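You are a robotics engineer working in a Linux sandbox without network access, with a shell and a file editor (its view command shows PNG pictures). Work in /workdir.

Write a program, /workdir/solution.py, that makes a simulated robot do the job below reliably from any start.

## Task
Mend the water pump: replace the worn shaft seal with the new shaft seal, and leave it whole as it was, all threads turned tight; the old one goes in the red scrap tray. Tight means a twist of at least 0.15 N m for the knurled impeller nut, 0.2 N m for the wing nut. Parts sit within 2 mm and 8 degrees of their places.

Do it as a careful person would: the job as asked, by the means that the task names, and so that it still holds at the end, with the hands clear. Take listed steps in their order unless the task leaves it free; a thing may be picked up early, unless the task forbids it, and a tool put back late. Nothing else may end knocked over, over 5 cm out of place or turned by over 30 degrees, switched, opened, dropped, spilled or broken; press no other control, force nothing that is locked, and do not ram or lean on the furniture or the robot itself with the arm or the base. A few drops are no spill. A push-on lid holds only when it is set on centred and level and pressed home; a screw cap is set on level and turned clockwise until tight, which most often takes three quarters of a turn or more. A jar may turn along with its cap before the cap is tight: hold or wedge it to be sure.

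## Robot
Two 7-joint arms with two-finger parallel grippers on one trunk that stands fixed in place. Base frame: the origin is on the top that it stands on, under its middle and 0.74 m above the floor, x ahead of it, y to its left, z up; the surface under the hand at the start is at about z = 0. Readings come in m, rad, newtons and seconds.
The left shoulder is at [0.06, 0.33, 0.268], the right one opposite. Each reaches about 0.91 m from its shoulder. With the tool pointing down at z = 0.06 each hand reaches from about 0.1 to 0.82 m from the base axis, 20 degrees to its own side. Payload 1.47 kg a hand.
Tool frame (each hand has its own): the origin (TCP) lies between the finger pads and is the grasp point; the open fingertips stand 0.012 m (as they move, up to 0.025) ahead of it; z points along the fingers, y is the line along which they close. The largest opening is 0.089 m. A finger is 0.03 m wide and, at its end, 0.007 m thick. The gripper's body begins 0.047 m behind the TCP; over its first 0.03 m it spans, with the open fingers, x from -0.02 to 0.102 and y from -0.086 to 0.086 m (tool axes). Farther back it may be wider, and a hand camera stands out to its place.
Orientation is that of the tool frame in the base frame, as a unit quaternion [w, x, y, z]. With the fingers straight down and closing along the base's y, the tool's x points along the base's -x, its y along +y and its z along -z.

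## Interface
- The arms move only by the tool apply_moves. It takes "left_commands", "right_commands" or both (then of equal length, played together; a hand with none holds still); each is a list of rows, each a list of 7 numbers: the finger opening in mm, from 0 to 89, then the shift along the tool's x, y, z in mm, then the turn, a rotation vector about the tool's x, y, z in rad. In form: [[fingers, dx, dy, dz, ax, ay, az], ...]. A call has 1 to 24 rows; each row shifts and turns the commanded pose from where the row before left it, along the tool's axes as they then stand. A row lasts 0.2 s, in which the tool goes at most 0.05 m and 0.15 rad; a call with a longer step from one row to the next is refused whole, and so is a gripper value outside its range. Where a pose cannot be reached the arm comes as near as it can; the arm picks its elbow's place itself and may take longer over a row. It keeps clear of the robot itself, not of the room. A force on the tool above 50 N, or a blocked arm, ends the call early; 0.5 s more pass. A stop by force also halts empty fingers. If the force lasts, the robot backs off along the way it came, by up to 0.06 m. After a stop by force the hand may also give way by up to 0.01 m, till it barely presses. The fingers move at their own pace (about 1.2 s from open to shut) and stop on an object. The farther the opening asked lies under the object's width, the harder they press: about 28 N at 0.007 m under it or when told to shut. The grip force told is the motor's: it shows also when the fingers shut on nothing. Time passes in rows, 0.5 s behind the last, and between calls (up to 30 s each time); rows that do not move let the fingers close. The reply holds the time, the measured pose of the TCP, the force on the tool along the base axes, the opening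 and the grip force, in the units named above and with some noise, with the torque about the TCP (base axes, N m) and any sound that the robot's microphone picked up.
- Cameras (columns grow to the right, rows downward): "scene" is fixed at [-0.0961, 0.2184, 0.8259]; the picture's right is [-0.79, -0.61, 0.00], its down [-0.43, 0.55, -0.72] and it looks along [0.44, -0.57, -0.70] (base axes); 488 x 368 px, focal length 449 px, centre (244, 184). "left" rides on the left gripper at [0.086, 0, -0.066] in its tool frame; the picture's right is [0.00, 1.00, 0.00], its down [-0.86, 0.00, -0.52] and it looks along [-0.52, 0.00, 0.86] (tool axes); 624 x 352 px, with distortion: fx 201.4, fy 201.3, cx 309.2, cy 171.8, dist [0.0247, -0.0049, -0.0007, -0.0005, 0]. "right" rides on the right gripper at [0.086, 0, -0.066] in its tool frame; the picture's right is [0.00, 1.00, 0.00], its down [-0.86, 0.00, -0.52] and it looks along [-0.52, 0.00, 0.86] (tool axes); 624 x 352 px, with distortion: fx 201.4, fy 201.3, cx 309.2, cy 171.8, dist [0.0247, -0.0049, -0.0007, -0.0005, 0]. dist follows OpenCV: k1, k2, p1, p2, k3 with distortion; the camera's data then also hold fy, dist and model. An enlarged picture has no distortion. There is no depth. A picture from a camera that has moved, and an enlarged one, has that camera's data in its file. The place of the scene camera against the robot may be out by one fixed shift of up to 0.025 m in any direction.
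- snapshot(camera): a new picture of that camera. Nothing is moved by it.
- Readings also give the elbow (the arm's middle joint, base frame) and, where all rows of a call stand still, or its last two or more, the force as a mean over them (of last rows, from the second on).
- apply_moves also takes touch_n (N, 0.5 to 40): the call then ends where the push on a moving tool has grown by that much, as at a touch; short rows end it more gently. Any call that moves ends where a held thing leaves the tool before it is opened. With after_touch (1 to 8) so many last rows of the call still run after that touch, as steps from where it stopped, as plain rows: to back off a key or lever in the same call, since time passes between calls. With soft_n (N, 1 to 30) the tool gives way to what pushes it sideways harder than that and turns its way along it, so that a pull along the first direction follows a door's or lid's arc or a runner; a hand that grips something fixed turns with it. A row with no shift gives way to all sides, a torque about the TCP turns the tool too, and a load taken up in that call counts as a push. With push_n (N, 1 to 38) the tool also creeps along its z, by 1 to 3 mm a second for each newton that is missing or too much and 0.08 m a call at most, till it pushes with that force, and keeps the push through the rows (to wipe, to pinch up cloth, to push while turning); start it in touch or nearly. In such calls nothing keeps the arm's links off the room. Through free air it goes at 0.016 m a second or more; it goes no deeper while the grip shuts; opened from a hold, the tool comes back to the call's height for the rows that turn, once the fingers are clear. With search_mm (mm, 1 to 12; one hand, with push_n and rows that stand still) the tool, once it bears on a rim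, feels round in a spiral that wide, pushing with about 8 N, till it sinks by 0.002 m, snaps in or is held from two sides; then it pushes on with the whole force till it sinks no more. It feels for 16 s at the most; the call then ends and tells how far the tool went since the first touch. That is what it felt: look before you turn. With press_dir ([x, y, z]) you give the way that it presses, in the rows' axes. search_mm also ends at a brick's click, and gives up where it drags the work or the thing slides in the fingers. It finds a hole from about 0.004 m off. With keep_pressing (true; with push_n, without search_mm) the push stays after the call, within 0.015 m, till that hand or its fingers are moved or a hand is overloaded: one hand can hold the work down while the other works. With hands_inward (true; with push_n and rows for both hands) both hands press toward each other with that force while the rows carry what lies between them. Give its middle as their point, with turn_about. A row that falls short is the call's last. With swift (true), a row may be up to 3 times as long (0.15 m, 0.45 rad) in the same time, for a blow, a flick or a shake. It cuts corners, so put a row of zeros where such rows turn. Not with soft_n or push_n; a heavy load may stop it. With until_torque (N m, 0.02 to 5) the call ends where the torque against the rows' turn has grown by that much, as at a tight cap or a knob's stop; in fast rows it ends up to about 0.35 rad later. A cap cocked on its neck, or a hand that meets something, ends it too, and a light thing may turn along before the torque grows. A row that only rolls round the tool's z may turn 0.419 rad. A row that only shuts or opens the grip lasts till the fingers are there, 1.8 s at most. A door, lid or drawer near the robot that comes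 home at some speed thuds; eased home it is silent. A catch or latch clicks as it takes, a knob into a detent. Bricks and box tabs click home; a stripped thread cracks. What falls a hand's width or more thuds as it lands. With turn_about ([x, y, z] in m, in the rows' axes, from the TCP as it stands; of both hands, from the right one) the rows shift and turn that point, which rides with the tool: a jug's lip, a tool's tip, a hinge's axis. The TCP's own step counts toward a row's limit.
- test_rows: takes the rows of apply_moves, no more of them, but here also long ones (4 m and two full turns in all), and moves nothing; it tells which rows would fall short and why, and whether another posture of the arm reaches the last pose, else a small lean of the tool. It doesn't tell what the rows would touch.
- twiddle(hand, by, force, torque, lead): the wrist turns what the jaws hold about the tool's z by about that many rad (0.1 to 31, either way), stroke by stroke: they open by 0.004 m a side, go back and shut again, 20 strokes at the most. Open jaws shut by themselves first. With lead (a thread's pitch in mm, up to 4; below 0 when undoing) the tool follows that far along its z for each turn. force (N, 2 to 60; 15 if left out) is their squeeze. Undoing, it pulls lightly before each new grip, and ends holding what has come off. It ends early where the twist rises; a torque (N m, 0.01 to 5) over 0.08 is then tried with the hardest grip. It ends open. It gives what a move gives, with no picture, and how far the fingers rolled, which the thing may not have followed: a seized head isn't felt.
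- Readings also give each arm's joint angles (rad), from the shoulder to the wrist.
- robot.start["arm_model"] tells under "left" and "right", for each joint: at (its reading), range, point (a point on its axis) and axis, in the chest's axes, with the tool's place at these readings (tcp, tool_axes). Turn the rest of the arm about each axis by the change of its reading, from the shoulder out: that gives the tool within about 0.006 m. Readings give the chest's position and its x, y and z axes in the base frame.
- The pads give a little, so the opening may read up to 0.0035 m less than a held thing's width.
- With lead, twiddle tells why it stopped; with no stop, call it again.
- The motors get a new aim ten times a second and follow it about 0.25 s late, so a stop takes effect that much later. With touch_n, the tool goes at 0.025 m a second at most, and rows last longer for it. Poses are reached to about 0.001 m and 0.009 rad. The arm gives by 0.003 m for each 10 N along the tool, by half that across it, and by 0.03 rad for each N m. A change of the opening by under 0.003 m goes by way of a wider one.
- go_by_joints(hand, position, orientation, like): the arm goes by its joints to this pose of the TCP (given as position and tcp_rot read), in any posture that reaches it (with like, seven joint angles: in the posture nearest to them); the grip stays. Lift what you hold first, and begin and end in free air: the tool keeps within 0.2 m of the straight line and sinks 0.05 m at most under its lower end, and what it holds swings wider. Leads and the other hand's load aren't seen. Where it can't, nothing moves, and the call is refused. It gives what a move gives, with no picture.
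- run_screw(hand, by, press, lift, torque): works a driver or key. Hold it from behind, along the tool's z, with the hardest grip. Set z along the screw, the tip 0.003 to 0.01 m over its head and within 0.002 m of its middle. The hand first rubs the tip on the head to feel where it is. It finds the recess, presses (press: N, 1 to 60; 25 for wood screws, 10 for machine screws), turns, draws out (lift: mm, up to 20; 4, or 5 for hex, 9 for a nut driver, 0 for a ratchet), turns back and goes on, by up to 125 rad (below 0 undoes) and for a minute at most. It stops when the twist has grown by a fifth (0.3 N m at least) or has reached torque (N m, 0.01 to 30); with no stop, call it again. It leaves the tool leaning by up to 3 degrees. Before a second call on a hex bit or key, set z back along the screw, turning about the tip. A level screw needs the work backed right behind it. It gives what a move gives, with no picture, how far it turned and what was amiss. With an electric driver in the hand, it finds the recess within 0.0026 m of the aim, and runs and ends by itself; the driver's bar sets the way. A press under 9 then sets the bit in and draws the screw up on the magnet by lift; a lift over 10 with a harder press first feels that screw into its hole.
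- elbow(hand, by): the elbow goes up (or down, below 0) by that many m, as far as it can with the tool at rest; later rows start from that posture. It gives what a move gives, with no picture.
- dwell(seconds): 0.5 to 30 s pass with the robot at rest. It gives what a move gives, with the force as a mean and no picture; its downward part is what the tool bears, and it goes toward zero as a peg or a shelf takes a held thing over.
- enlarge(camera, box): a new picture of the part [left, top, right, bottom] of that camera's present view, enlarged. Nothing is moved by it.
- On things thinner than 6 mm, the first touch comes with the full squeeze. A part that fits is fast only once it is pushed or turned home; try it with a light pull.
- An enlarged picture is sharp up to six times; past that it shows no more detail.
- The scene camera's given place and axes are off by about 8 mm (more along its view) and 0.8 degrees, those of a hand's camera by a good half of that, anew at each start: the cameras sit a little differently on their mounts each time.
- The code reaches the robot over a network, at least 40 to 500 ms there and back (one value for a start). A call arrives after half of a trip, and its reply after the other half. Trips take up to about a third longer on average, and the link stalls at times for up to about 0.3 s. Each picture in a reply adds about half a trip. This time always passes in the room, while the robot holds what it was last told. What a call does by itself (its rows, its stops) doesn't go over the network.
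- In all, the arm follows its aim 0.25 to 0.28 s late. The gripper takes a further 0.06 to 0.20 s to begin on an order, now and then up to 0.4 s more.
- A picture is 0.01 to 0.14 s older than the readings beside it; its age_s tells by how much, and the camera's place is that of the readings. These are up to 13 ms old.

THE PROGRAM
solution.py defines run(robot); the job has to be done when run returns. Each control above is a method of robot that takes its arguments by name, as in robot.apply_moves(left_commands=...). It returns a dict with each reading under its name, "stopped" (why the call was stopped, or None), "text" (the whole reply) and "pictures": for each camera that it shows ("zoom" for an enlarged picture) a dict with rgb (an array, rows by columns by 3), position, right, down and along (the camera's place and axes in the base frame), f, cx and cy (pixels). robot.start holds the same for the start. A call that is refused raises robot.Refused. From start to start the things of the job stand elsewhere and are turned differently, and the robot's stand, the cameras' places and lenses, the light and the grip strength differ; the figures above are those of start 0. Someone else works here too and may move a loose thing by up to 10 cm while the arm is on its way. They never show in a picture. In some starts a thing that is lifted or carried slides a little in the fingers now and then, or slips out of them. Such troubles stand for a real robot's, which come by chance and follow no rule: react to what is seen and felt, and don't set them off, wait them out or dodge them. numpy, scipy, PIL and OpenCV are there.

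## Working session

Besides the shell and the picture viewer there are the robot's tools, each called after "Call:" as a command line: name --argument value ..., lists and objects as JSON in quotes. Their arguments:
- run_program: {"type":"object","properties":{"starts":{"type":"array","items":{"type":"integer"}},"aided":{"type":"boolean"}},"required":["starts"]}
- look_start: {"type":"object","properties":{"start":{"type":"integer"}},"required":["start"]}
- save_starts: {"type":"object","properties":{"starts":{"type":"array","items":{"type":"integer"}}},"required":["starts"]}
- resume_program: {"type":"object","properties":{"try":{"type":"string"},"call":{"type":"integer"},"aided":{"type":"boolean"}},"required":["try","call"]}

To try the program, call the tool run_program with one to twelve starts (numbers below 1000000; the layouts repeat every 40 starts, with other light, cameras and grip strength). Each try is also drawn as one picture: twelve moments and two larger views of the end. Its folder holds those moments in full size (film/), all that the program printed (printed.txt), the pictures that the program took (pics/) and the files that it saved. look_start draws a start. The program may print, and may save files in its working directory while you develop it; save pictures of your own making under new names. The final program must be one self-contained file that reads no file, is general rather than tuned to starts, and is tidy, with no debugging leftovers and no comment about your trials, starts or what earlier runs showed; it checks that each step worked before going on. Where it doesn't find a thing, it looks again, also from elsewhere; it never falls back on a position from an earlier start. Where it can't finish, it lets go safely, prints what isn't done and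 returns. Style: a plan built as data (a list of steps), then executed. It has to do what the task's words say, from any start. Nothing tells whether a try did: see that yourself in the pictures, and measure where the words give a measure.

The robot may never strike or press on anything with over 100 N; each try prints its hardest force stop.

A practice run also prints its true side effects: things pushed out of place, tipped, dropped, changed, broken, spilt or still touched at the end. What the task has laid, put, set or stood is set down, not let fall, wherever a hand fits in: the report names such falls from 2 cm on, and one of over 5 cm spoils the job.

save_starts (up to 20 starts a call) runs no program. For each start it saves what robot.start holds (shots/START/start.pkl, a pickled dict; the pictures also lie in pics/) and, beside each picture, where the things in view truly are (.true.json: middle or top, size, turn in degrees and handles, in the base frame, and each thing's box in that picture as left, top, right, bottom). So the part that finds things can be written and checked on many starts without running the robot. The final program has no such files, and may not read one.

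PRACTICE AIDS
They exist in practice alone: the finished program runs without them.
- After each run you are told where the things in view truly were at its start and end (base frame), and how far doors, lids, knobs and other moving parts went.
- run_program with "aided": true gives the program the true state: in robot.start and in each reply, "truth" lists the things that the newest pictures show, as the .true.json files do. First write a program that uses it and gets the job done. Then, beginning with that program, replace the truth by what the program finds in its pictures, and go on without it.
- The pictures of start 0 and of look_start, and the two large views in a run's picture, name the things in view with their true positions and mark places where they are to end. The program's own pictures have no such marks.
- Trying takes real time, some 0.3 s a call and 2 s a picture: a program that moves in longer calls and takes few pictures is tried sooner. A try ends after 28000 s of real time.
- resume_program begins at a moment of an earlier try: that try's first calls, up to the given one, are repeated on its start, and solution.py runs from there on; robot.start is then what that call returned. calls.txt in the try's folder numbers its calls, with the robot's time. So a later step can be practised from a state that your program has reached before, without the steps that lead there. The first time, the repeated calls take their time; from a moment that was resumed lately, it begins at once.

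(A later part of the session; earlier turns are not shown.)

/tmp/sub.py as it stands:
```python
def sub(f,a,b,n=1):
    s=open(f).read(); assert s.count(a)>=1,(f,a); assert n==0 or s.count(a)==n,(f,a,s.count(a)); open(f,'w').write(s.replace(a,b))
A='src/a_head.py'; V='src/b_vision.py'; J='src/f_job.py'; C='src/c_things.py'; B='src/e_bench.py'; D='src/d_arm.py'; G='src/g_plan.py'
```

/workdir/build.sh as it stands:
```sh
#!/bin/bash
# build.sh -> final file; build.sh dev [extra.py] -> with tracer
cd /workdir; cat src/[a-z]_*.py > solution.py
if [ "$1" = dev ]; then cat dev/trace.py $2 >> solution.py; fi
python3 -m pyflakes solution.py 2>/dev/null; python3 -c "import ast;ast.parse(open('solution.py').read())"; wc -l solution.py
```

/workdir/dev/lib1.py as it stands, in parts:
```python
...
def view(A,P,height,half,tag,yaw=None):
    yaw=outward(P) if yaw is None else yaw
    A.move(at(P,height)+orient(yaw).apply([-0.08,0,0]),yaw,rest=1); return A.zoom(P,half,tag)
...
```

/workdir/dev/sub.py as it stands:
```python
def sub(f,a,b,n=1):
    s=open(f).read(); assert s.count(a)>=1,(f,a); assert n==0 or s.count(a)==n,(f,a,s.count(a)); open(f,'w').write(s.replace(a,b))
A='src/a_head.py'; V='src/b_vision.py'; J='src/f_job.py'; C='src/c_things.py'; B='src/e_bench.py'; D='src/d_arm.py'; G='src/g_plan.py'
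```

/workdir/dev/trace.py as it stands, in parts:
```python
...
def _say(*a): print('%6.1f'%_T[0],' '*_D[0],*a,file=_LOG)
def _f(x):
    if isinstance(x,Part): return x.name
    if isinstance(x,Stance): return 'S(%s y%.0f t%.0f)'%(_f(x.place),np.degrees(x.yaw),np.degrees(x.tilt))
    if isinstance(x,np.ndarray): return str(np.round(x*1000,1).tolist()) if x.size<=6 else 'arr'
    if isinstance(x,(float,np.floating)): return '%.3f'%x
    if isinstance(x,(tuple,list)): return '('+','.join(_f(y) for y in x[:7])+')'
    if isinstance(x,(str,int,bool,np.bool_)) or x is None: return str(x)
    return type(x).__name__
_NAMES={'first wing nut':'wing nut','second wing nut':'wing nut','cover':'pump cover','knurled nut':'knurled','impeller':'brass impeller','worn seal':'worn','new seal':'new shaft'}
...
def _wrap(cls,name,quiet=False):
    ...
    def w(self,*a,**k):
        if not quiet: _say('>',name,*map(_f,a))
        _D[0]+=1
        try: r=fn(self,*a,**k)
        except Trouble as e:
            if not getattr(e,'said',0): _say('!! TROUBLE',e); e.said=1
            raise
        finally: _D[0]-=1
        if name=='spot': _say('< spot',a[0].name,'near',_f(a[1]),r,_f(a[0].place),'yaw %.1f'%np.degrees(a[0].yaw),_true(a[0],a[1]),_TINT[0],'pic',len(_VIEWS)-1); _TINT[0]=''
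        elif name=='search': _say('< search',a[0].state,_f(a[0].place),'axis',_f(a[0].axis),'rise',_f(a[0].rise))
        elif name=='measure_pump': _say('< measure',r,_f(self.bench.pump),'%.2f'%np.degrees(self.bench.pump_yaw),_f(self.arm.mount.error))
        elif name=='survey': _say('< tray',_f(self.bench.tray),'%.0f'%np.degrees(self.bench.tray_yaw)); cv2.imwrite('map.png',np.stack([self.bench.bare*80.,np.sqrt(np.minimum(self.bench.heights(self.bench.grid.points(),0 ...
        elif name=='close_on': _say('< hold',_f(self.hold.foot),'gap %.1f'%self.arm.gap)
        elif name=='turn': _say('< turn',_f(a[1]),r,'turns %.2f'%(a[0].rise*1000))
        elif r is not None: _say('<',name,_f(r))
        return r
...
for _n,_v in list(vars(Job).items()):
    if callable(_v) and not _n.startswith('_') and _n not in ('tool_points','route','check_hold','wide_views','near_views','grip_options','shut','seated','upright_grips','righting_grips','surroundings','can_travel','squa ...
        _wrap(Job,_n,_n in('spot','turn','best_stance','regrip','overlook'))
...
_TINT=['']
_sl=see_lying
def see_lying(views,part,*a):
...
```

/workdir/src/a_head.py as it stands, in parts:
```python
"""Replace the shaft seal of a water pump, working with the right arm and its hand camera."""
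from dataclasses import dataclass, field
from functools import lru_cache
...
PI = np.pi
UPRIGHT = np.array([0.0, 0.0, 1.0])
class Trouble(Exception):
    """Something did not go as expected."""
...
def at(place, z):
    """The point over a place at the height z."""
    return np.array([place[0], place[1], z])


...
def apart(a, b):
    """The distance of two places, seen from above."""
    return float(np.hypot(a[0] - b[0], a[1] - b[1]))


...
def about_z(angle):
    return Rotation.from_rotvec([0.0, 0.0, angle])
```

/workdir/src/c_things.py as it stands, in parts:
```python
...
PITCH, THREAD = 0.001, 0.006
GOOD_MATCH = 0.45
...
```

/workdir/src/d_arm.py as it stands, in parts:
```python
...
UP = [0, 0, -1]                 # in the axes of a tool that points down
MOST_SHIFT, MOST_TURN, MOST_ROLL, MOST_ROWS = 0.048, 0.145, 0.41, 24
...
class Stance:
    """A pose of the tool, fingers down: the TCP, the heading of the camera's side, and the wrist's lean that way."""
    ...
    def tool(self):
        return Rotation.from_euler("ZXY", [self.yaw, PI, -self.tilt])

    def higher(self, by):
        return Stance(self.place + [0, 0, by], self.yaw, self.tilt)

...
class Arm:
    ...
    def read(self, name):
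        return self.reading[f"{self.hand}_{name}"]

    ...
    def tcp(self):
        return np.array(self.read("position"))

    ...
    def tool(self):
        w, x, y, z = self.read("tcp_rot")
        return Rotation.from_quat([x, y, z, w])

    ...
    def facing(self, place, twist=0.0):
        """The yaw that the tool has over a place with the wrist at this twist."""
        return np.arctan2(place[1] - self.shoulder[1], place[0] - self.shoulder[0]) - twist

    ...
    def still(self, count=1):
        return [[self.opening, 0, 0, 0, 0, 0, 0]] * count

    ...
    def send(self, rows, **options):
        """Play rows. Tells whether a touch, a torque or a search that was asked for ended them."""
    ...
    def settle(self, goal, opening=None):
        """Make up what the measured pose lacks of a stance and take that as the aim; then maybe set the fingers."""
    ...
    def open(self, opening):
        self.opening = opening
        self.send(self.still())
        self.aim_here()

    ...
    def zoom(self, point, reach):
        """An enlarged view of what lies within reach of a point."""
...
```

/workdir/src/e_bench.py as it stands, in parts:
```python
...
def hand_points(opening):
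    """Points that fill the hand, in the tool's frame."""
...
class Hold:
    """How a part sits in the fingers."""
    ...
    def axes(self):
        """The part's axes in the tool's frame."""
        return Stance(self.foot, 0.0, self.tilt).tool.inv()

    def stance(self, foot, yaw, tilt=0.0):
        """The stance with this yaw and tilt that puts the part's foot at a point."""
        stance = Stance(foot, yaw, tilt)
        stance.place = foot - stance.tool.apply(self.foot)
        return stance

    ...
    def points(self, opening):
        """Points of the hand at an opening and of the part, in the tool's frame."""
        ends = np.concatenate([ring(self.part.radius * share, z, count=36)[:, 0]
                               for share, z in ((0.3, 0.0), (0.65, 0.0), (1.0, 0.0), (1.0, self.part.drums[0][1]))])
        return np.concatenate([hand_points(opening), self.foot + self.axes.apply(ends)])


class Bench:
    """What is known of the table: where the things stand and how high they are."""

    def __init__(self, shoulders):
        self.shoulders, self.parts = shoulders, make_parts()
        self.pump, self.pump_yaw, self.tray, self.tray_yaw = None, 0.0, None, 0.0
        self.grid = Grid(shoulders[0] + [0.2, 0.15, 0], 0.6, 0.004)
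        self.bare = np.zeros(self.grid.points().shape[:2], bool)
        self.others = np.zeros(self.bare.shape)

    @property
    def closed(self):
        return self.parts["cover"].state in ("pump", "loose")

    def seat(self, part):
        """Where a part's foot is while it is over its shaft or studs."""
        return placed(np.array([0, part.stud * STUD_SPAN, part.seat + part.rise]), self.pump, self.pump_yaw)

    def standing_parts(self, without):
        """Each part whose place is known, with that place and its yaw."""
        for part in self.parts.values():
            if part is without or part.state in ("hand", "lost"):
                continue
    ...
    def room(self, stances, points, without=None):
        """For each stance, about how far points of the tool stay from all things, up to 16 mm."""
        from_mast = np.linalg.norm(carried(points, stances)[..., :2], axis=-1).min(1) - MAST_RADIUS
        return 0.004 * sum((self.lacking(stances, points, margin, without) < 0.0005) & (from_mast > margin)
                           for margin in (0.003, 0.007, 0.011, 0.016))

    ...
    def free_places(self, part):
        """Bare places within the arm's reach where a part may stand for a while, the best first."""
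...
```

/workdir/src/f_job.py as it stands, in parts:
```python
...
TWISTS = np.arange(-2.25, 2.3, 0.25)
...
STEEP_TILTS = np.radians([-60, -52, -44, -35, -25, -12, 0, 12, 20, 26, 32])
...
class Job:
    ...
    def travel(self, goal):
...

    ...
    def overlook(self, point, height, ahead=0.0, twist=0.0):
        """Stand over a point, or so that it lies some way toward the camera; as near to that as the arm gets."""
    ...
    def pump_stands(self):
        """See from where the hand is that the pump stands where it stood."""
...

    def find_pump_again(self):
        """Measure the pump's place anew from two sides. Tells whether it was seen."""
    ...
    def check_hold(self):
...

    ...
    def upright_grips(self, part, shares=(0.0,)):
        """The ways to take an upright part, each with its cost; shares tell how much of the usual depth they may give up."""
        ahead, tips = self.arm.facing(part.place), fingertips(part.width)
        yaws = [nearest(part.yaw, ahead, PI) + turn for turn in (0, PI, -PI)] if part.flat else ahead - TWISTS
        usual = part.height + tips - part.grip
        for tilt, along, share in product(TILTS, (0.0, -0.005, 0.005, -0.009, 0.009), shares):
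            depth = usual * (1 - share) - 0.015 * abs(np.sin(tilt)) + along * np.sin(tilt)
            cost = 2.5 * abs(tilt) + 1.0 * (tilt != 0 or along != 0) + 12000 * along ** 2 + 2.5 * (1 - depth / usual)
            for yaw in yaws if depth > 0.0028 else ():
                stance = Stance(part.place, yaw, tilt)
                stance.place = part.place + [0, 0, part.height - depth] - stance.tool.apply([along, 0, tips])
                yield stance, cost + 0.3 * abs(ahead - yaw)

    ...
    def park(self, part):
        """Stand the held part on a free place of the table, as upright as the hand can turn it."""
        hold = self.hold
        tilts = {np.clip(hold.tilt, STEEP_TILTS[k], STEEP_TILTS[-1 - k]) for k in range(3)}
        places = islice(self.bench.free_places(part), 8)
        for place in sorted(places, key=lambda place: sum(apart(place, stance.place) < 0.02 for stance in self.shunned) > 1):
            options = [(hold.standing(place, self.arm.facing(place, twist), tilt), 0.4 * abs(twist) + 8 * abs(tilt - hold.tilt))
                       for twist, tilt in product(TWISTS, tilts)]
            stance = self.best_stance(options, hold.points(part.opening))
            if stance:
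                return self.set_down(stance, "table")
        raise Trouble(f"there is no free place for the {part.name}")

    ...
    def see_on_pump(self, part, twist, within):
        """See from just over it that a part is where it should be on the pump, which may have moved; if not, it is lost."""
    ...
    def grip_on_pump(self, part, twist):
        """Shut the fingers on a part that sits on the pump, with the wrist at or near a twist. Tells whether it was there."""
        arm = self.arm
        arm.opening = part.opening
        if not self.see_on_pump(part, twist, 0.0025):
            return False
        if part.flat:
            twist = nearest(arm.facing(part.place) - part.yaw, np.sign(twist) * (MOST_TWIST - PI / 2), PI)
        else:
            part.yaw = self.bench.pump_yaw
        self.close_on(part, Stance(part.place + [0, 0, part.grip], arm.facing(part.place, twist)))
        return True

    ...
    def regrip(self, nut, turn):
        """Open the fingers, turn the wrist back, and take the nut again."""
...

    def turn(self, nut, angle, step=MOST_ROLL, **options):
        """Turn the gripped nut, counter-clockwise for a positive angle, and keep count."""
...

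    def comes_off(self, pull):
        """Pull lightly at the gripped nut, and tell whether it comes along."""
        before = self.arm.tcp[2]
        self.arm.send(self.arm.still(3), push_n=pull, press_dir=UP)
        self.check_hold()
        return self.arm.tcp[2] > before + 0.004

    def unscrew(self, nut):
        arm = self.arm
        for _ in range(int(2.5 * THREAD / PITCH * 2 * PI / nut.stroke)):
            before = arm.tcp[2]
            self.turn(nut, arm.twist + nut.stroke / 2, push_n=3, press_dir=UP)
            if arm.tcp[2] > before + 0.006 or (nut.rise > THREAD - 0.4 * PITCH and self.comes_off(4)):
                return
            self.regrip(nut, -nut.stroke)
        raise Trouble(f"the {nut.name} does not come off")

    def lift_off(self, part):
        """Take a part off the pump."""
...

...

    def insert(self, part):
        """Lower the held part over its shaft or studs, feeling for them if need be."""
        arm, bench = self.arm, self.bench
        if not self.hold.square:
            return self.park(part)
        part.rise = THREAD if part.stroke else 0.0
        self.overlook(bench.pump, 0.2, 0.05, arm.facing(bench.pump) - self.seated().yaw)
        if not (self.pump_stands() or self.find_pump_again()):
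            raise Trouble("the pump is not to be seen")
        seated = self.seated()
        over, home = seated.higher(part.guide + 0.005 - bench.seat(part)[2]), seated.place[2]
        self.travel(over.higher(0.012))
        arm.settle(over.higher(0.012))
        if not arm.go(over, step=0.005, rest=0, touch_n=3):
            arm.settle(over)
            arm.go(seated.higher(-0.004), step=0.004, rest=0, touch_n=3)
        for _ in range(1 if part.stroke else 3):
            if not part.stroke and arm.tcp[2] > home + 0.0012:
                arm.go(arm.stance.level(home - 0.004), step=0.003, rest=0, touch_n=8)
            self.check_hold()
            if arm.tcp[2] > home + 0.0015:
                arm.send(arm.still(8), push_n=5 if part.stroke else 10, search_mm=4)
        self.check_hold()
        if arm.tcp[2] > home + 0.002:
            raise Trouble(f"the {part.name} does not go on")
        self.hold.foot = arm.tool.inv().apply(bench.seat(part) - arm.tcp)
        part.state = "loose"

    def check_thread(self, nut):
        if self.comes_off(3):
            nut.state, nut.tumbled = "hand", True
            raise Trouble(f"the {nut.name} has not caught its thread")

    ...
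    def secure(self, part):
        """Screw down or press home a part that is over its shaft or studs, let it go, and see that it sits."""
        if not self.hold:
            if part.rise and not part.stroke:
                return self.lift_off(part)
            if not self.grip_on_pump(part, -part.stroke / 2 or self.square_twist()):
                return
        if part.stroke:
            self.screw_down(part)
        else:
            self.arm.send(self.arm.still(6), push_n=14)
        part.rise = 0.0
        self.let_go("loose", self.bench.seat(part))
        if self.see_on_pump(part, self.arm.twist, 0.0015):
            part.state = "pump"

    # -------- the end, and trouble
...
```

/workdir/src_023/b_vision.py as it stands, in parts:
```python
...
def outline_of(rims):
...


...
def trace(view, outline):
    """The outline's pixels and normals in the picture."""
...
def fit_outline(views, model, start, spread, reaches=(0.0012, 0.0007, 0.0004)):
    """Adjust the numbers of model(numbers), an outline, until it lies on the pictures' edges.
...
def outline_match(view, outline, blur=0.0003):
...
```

View /tmp/m.png

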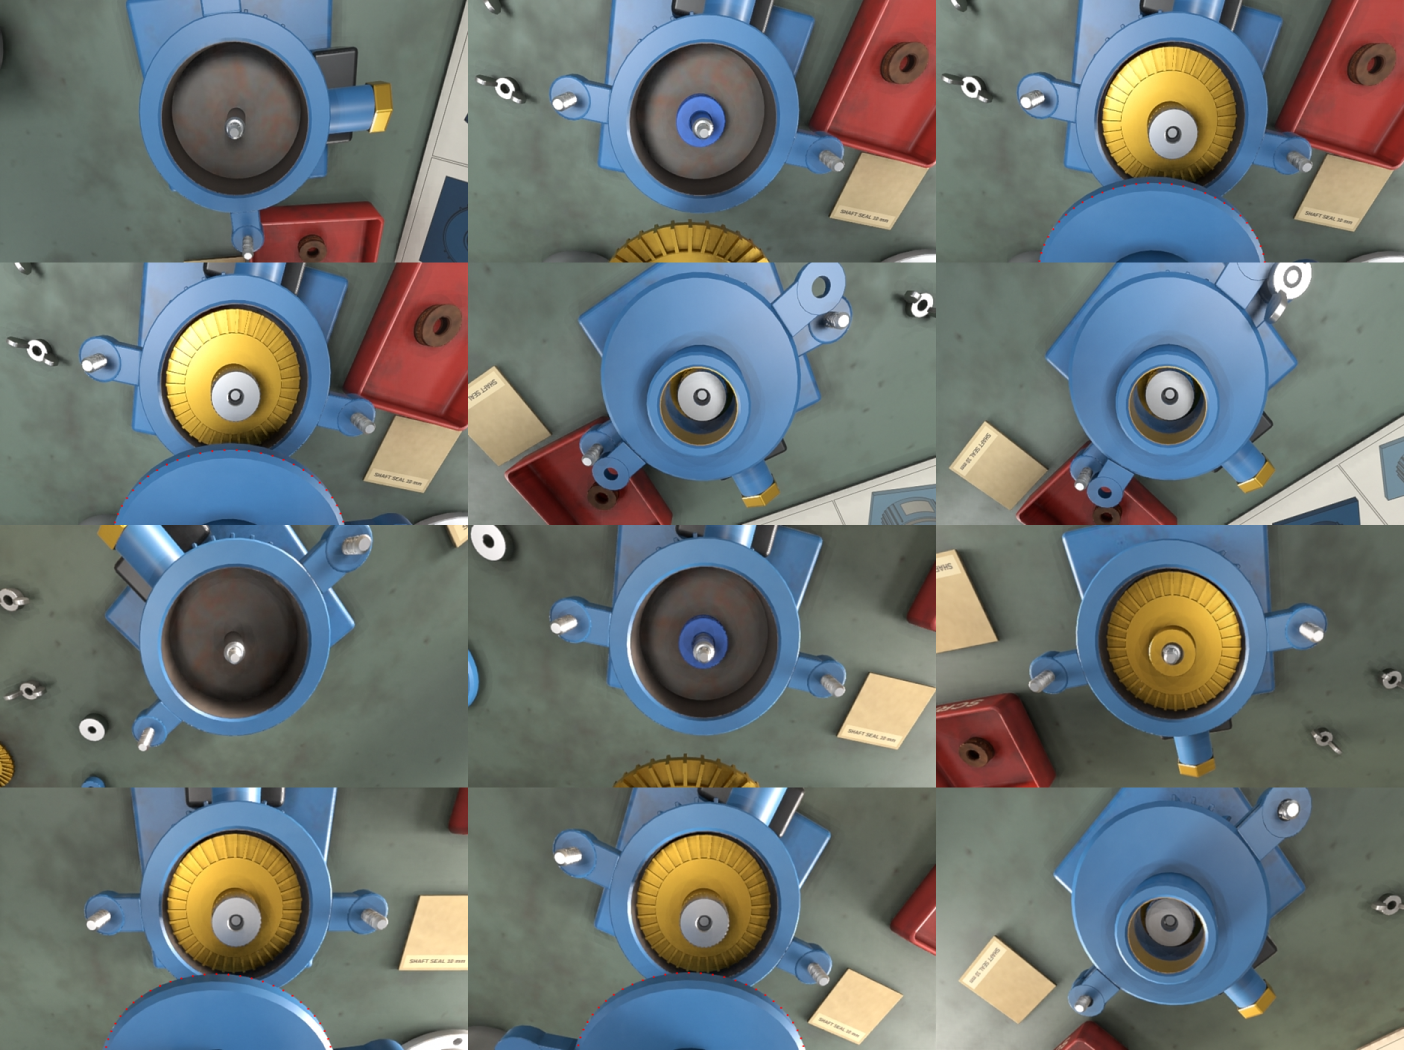

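```bash
cd /workdir && cp -r src src_024 && cat > /tmp/e.py <<'E'
exec(open('dev/sub.py').read())
sub(A,"from dataclasses import dataclass, field","from dataclasses import dataclass, field, replace")
sub(B,'''        return np.concatenate([hand_points(opening), self.foot + self.axes.apply(ends)])
''','''        return np.concatenate([hand_points(opening), self.foot + self.axes.apply(ends)])

    def shown(self, view, outline):
        """Where an outline of the part is, at the moment of a view."""
        return outline @ (view.tool * self.axes * about_z(self.turn)).as_matrix().T + view.tcp + view.tool.apply(self.foot)

    def as_seen(self, view):
        """The hold as a view shows it, after the part may have slid between the pads; this one if the view does not tell."""
        def moved(x):
            return replace(self, foot=self.foot + x[:3], tilt=x[3])

        def best(holds, outline):
            return int(np.argmax(outline_match(view, np.stack([hold.shown(view, outline) for hold in holds]), 0.0005)))

        rims = outline_of(self.part.rims)
        slides = list(product(np.arange(-0.006, 0.0061, 0.0006), [0.0], np.arange(-0.003, 0.0103, 0.0006), [0.0]))
        hold = moved(fit_outline([view], lambda x: moved(x).shown(view, rims), slides[best(map(moved, slides), rims)],
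                                 [0.001, 0.001, 0.002, 0.05], (0.0006, 0.0004)))
        if outline_match(view, hold.shown(view, rims)) < GOOD_MATCH:
            return self
        if self.part.marks is None:
            return hold
        turned = [replace(hold, turn=self.turn + turn) for turn in np.arange(-0.5, 0.5, 0.005)]
        return turned[best(turned, self.part.marks)]
''')
sub(J,'''            cost = 2.5 * abs(tilt) + 1.0 * (tilt != 0 or along != 0)''','''            cost = 2.5 * abs(tilt) + 3.0 * (tilt != 0 or along != 0)''')
sub(J,'''        hold = self.hold
        tilts = {np.clip(hold.tilt, STEEP_TILTS[k], STEEP_TILTS[-1 - k]) for k in range(3)}
        places = islice(self.bench.free_places(part), 8)
        for place in sorted(places, key=lambda place: sum(apart(place, stance.place) < 0.02 for stance in self.shunned) > 1):
''','''        def awkward(place):
            square = [Stance(at(place, part.grip), self.arm.facing(place, twist)) for twist in TWISTS]
            cramped = self.bench.room(square, hand_points(part.opening)).max() < 0.01
            return cramped or sum(apart(place, stance.place) < 0.02 for stance in self.shunned) > 1

        hold = self.hold
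        tilts = {np.clip(hold.tilt, STEEP_TILTS[k], STEEP_TILTS[-1 - k]) for k in range(3)}
        for place in sorted(islice(self.bench.free_places(part), 8), key=awkward):
''')
sub(J,'''        else:
            part.yaw = self.bench.pump_yaw
''','')
sub(J,'''    def comes_off(self, pull):
        """Pull lightly at the gripped nut, and tell whether it comes along."""
        before = self.arm.tcp[2]
        self.arm.send(self.arm.still(3), push_n=pull, press_dir=UP)
        self.check_hold()
        return self.arm.tcp[2] > before + 0.004

    def unscrew(self, nut):
        arm = self.arm
        for _ in range(int(2.5 * THREAD / PITCH * 2 * PI / nut.stroke)):
            before = arm.tcp[2]
            self.turn(nut, arm.twist + nut.stroke / 2, push_n=3, press_dir=UP)
            if arm.tcp[2] > before + 0.006 or (nut.rise > THREAD - 0.4 * PITCH and self.comes_off(4)):
                return
            self.regrip(nut, -nut.stroke)
        raise Trouble(f"the {nut.name} does not come off")
''','''    def lifted(self, nut):
        """How far the gripped nut is above where its thread would keep it."""
        return self.arm.tcp[2] - self.hold.foot[2] - self.bench.seat(nut)[2]

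    def comes_off(self, nut):
        """Pull lightly at the gripped nut, and tell whether it comes along."""
        self.arm.send(self.arm.still(7), push_n=4, press_dir=UP)
        self.check_hold()
        return self.lifted(nut) > 0.005

    def unscrew(self, nut):
        """Turn a nut until it comes off: gently at the end of its thread, and back a little where it jams."""
        arm = self.arm
        for _ in range(int(4 * THREAD / PITCH * 2 * PI / nut.stroke)):
            free = (THREAD - nut.rise) / PITCH * 2 * PI
            if (free < 1.5 or self.lifted(nut) > 0.002) and self.comes_off(nut):
                return
            if arm.twist + nut.stroke / 2 < 0.3:
                self.regrip(nut, -nut.stroke)
            left, guard = arm.twist + nut.stroke / 2, dict(until_torque=0.16) if nut.rise > 0.3 * PITCH else {}
            angle, step = (min(left, free), MOST_ROLL) if free > 0.5 else (min(left, 1.0), 0.08)
            if self.turn(nut, angle, step, push_n=3, press_dir=UP, **guard):
                self.turn(nut, -0.4, 0.1)
        raise Trouble(f"the {nut.name} does not come off")
''')
sub(J,"        if self.comes_off(3):","        if self.comes_off(nut):")
sub(J,'''    def insert(self, part):
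        """Lower the held part over its shaft or studs, feeling for them if need be."""
        arm, bench = self.arm, self.bench
        if not self.hold.square:
            return self.park(part)
        part.rise = THREAD if part.stroke else 0.0
        self.overlook(bench.pump, 0.2, 0.05, arm.facing(bench.pump) - self.seated().yaw)
        if not (self.pump_stands() or self.find_pump_again()):
            raise Trouble("the pump is not to be seen")
        seated = self.seated()
        over, home = seated.higher(part.guide + 0.005 - bench.seat(part)[2]), seated.place[2]
        self.travel(over.higher(0.012))
        arm.settle(over.higher(0.012))
''','''    def check_slide(self):
        """See whether the held part has slid or turned in the fingers, and note how it sits now."""
        arm, hold = self.arm, self.hold
        seen = hold.as_seen(arm.zoom(arm.tcp + arm.tool.apply(hold.foot) + UPRIGHT * hold.part.height / 2, hold.part.radius + 0.008))
        hold.turn, hold.square = seen.turn, abs(seen.tilt) < 0.1
        if np.linalg.norm(seen.foot - hold.foot) > 0.002 or not hold.square:
            hold.foot, hold.tilt = seen.foot * [1, 0, 1], 0.0 if hold.square else seen.tilt

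    def bring_over(self, part):
        """Bring the held part over its shaft or studs. Tells whether it sits in the fingers fit to go on."""
        arm, bench = self.arm, self.bench
        self.overlook(bench.pump, 0.2, 0.05, arm.facing(bench.pump) - self.seated().yaw)
        if not (self.pump_stands() or self.find_pump_again()):
            raise Trouble("the pump is not to be seen")
        self.travel(self.seated().higher(part.guide + 0.017 - bench.seat(part)[2]))
        if not part.flat:
            self.check_slide()
        return self.hold.square

    def insert(self, part):
        """Lower the held part over its shaft or studs, feeling for them if need be."""
        arm, bench = self.arm, self.bench
        part.rise = THREAD if part.stroke else 0.0
        if not (self.hold.square and self.bring_over(part)):
            return self.park(part)
        seated = self.seated()
        over, home = seated.higher(part.guide + 0.005 - bench.seat(part)[2]), seated.place[2]
        arm.settle(over.higher(0.012))
''')
sub(J,'''        if self.see_on_pump(part, self.arm.twist, 0.0015):
            part.state = "pump"
''','''        if not self.see_on_pump(part, self.arm.twist, 0.0015):
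            return
        if part is self.bench.parts["cover"] and abs(np.sin(part.yaw - self.bench.pump_yaw)) > 0.07:
            return self.lift_off(part)
        part.state = "pump"
''')
sub('dev/trace.py',"'check_thread'):","'check_thread','lifted'):")
sub('dev/trace.py',"_sl=see_lying",'''_as=Hold.as_seen
def _as2(self,view):
    r=_as(self,view); o=outline_of(self.part.rims)
    c=[t for t in _TRUTH[0] or [] if _NAMES[self.part.name] in t['name'] and 'foot_top_z' in t]; tr=''
    if c:
        t=c[0]; m=view.tool.as_matrix(); tr='TRUE %s tilt %s turn %.1f'%(_f(view.tool.inv().apply(np.array(t['centre'])-view.tcp)+[0,0,self.part.height/2]),t.get('tilt'),(t['yaw']-np.degrees(np.arctan2(m[0,1],-m[1,1])))%180-90)
    _say('   as_seen',self.part.name,_f(self.foot),'%.1f'%np.degrees(self.turn),'->','same' if r is self else '%s turn %.1f tilt %.1f m %.2f'%(_f(r.foot),np.degrees(r.turn),np.degrees(r.tilt),outline_match(view,r.shown(view,o))),tr,'pic',len(_VIEWS)-1)
    return r
Hold.as_seen=_as2
_sl=see_lying''')
sub('dev/trace.py',"-1)[::-1,::-1])","-1)[::-1,::-1].astype(np.uint8))")
E
python3 /tmp/e.py && ./build.sh dev
```

```text
1782 solution.py
```

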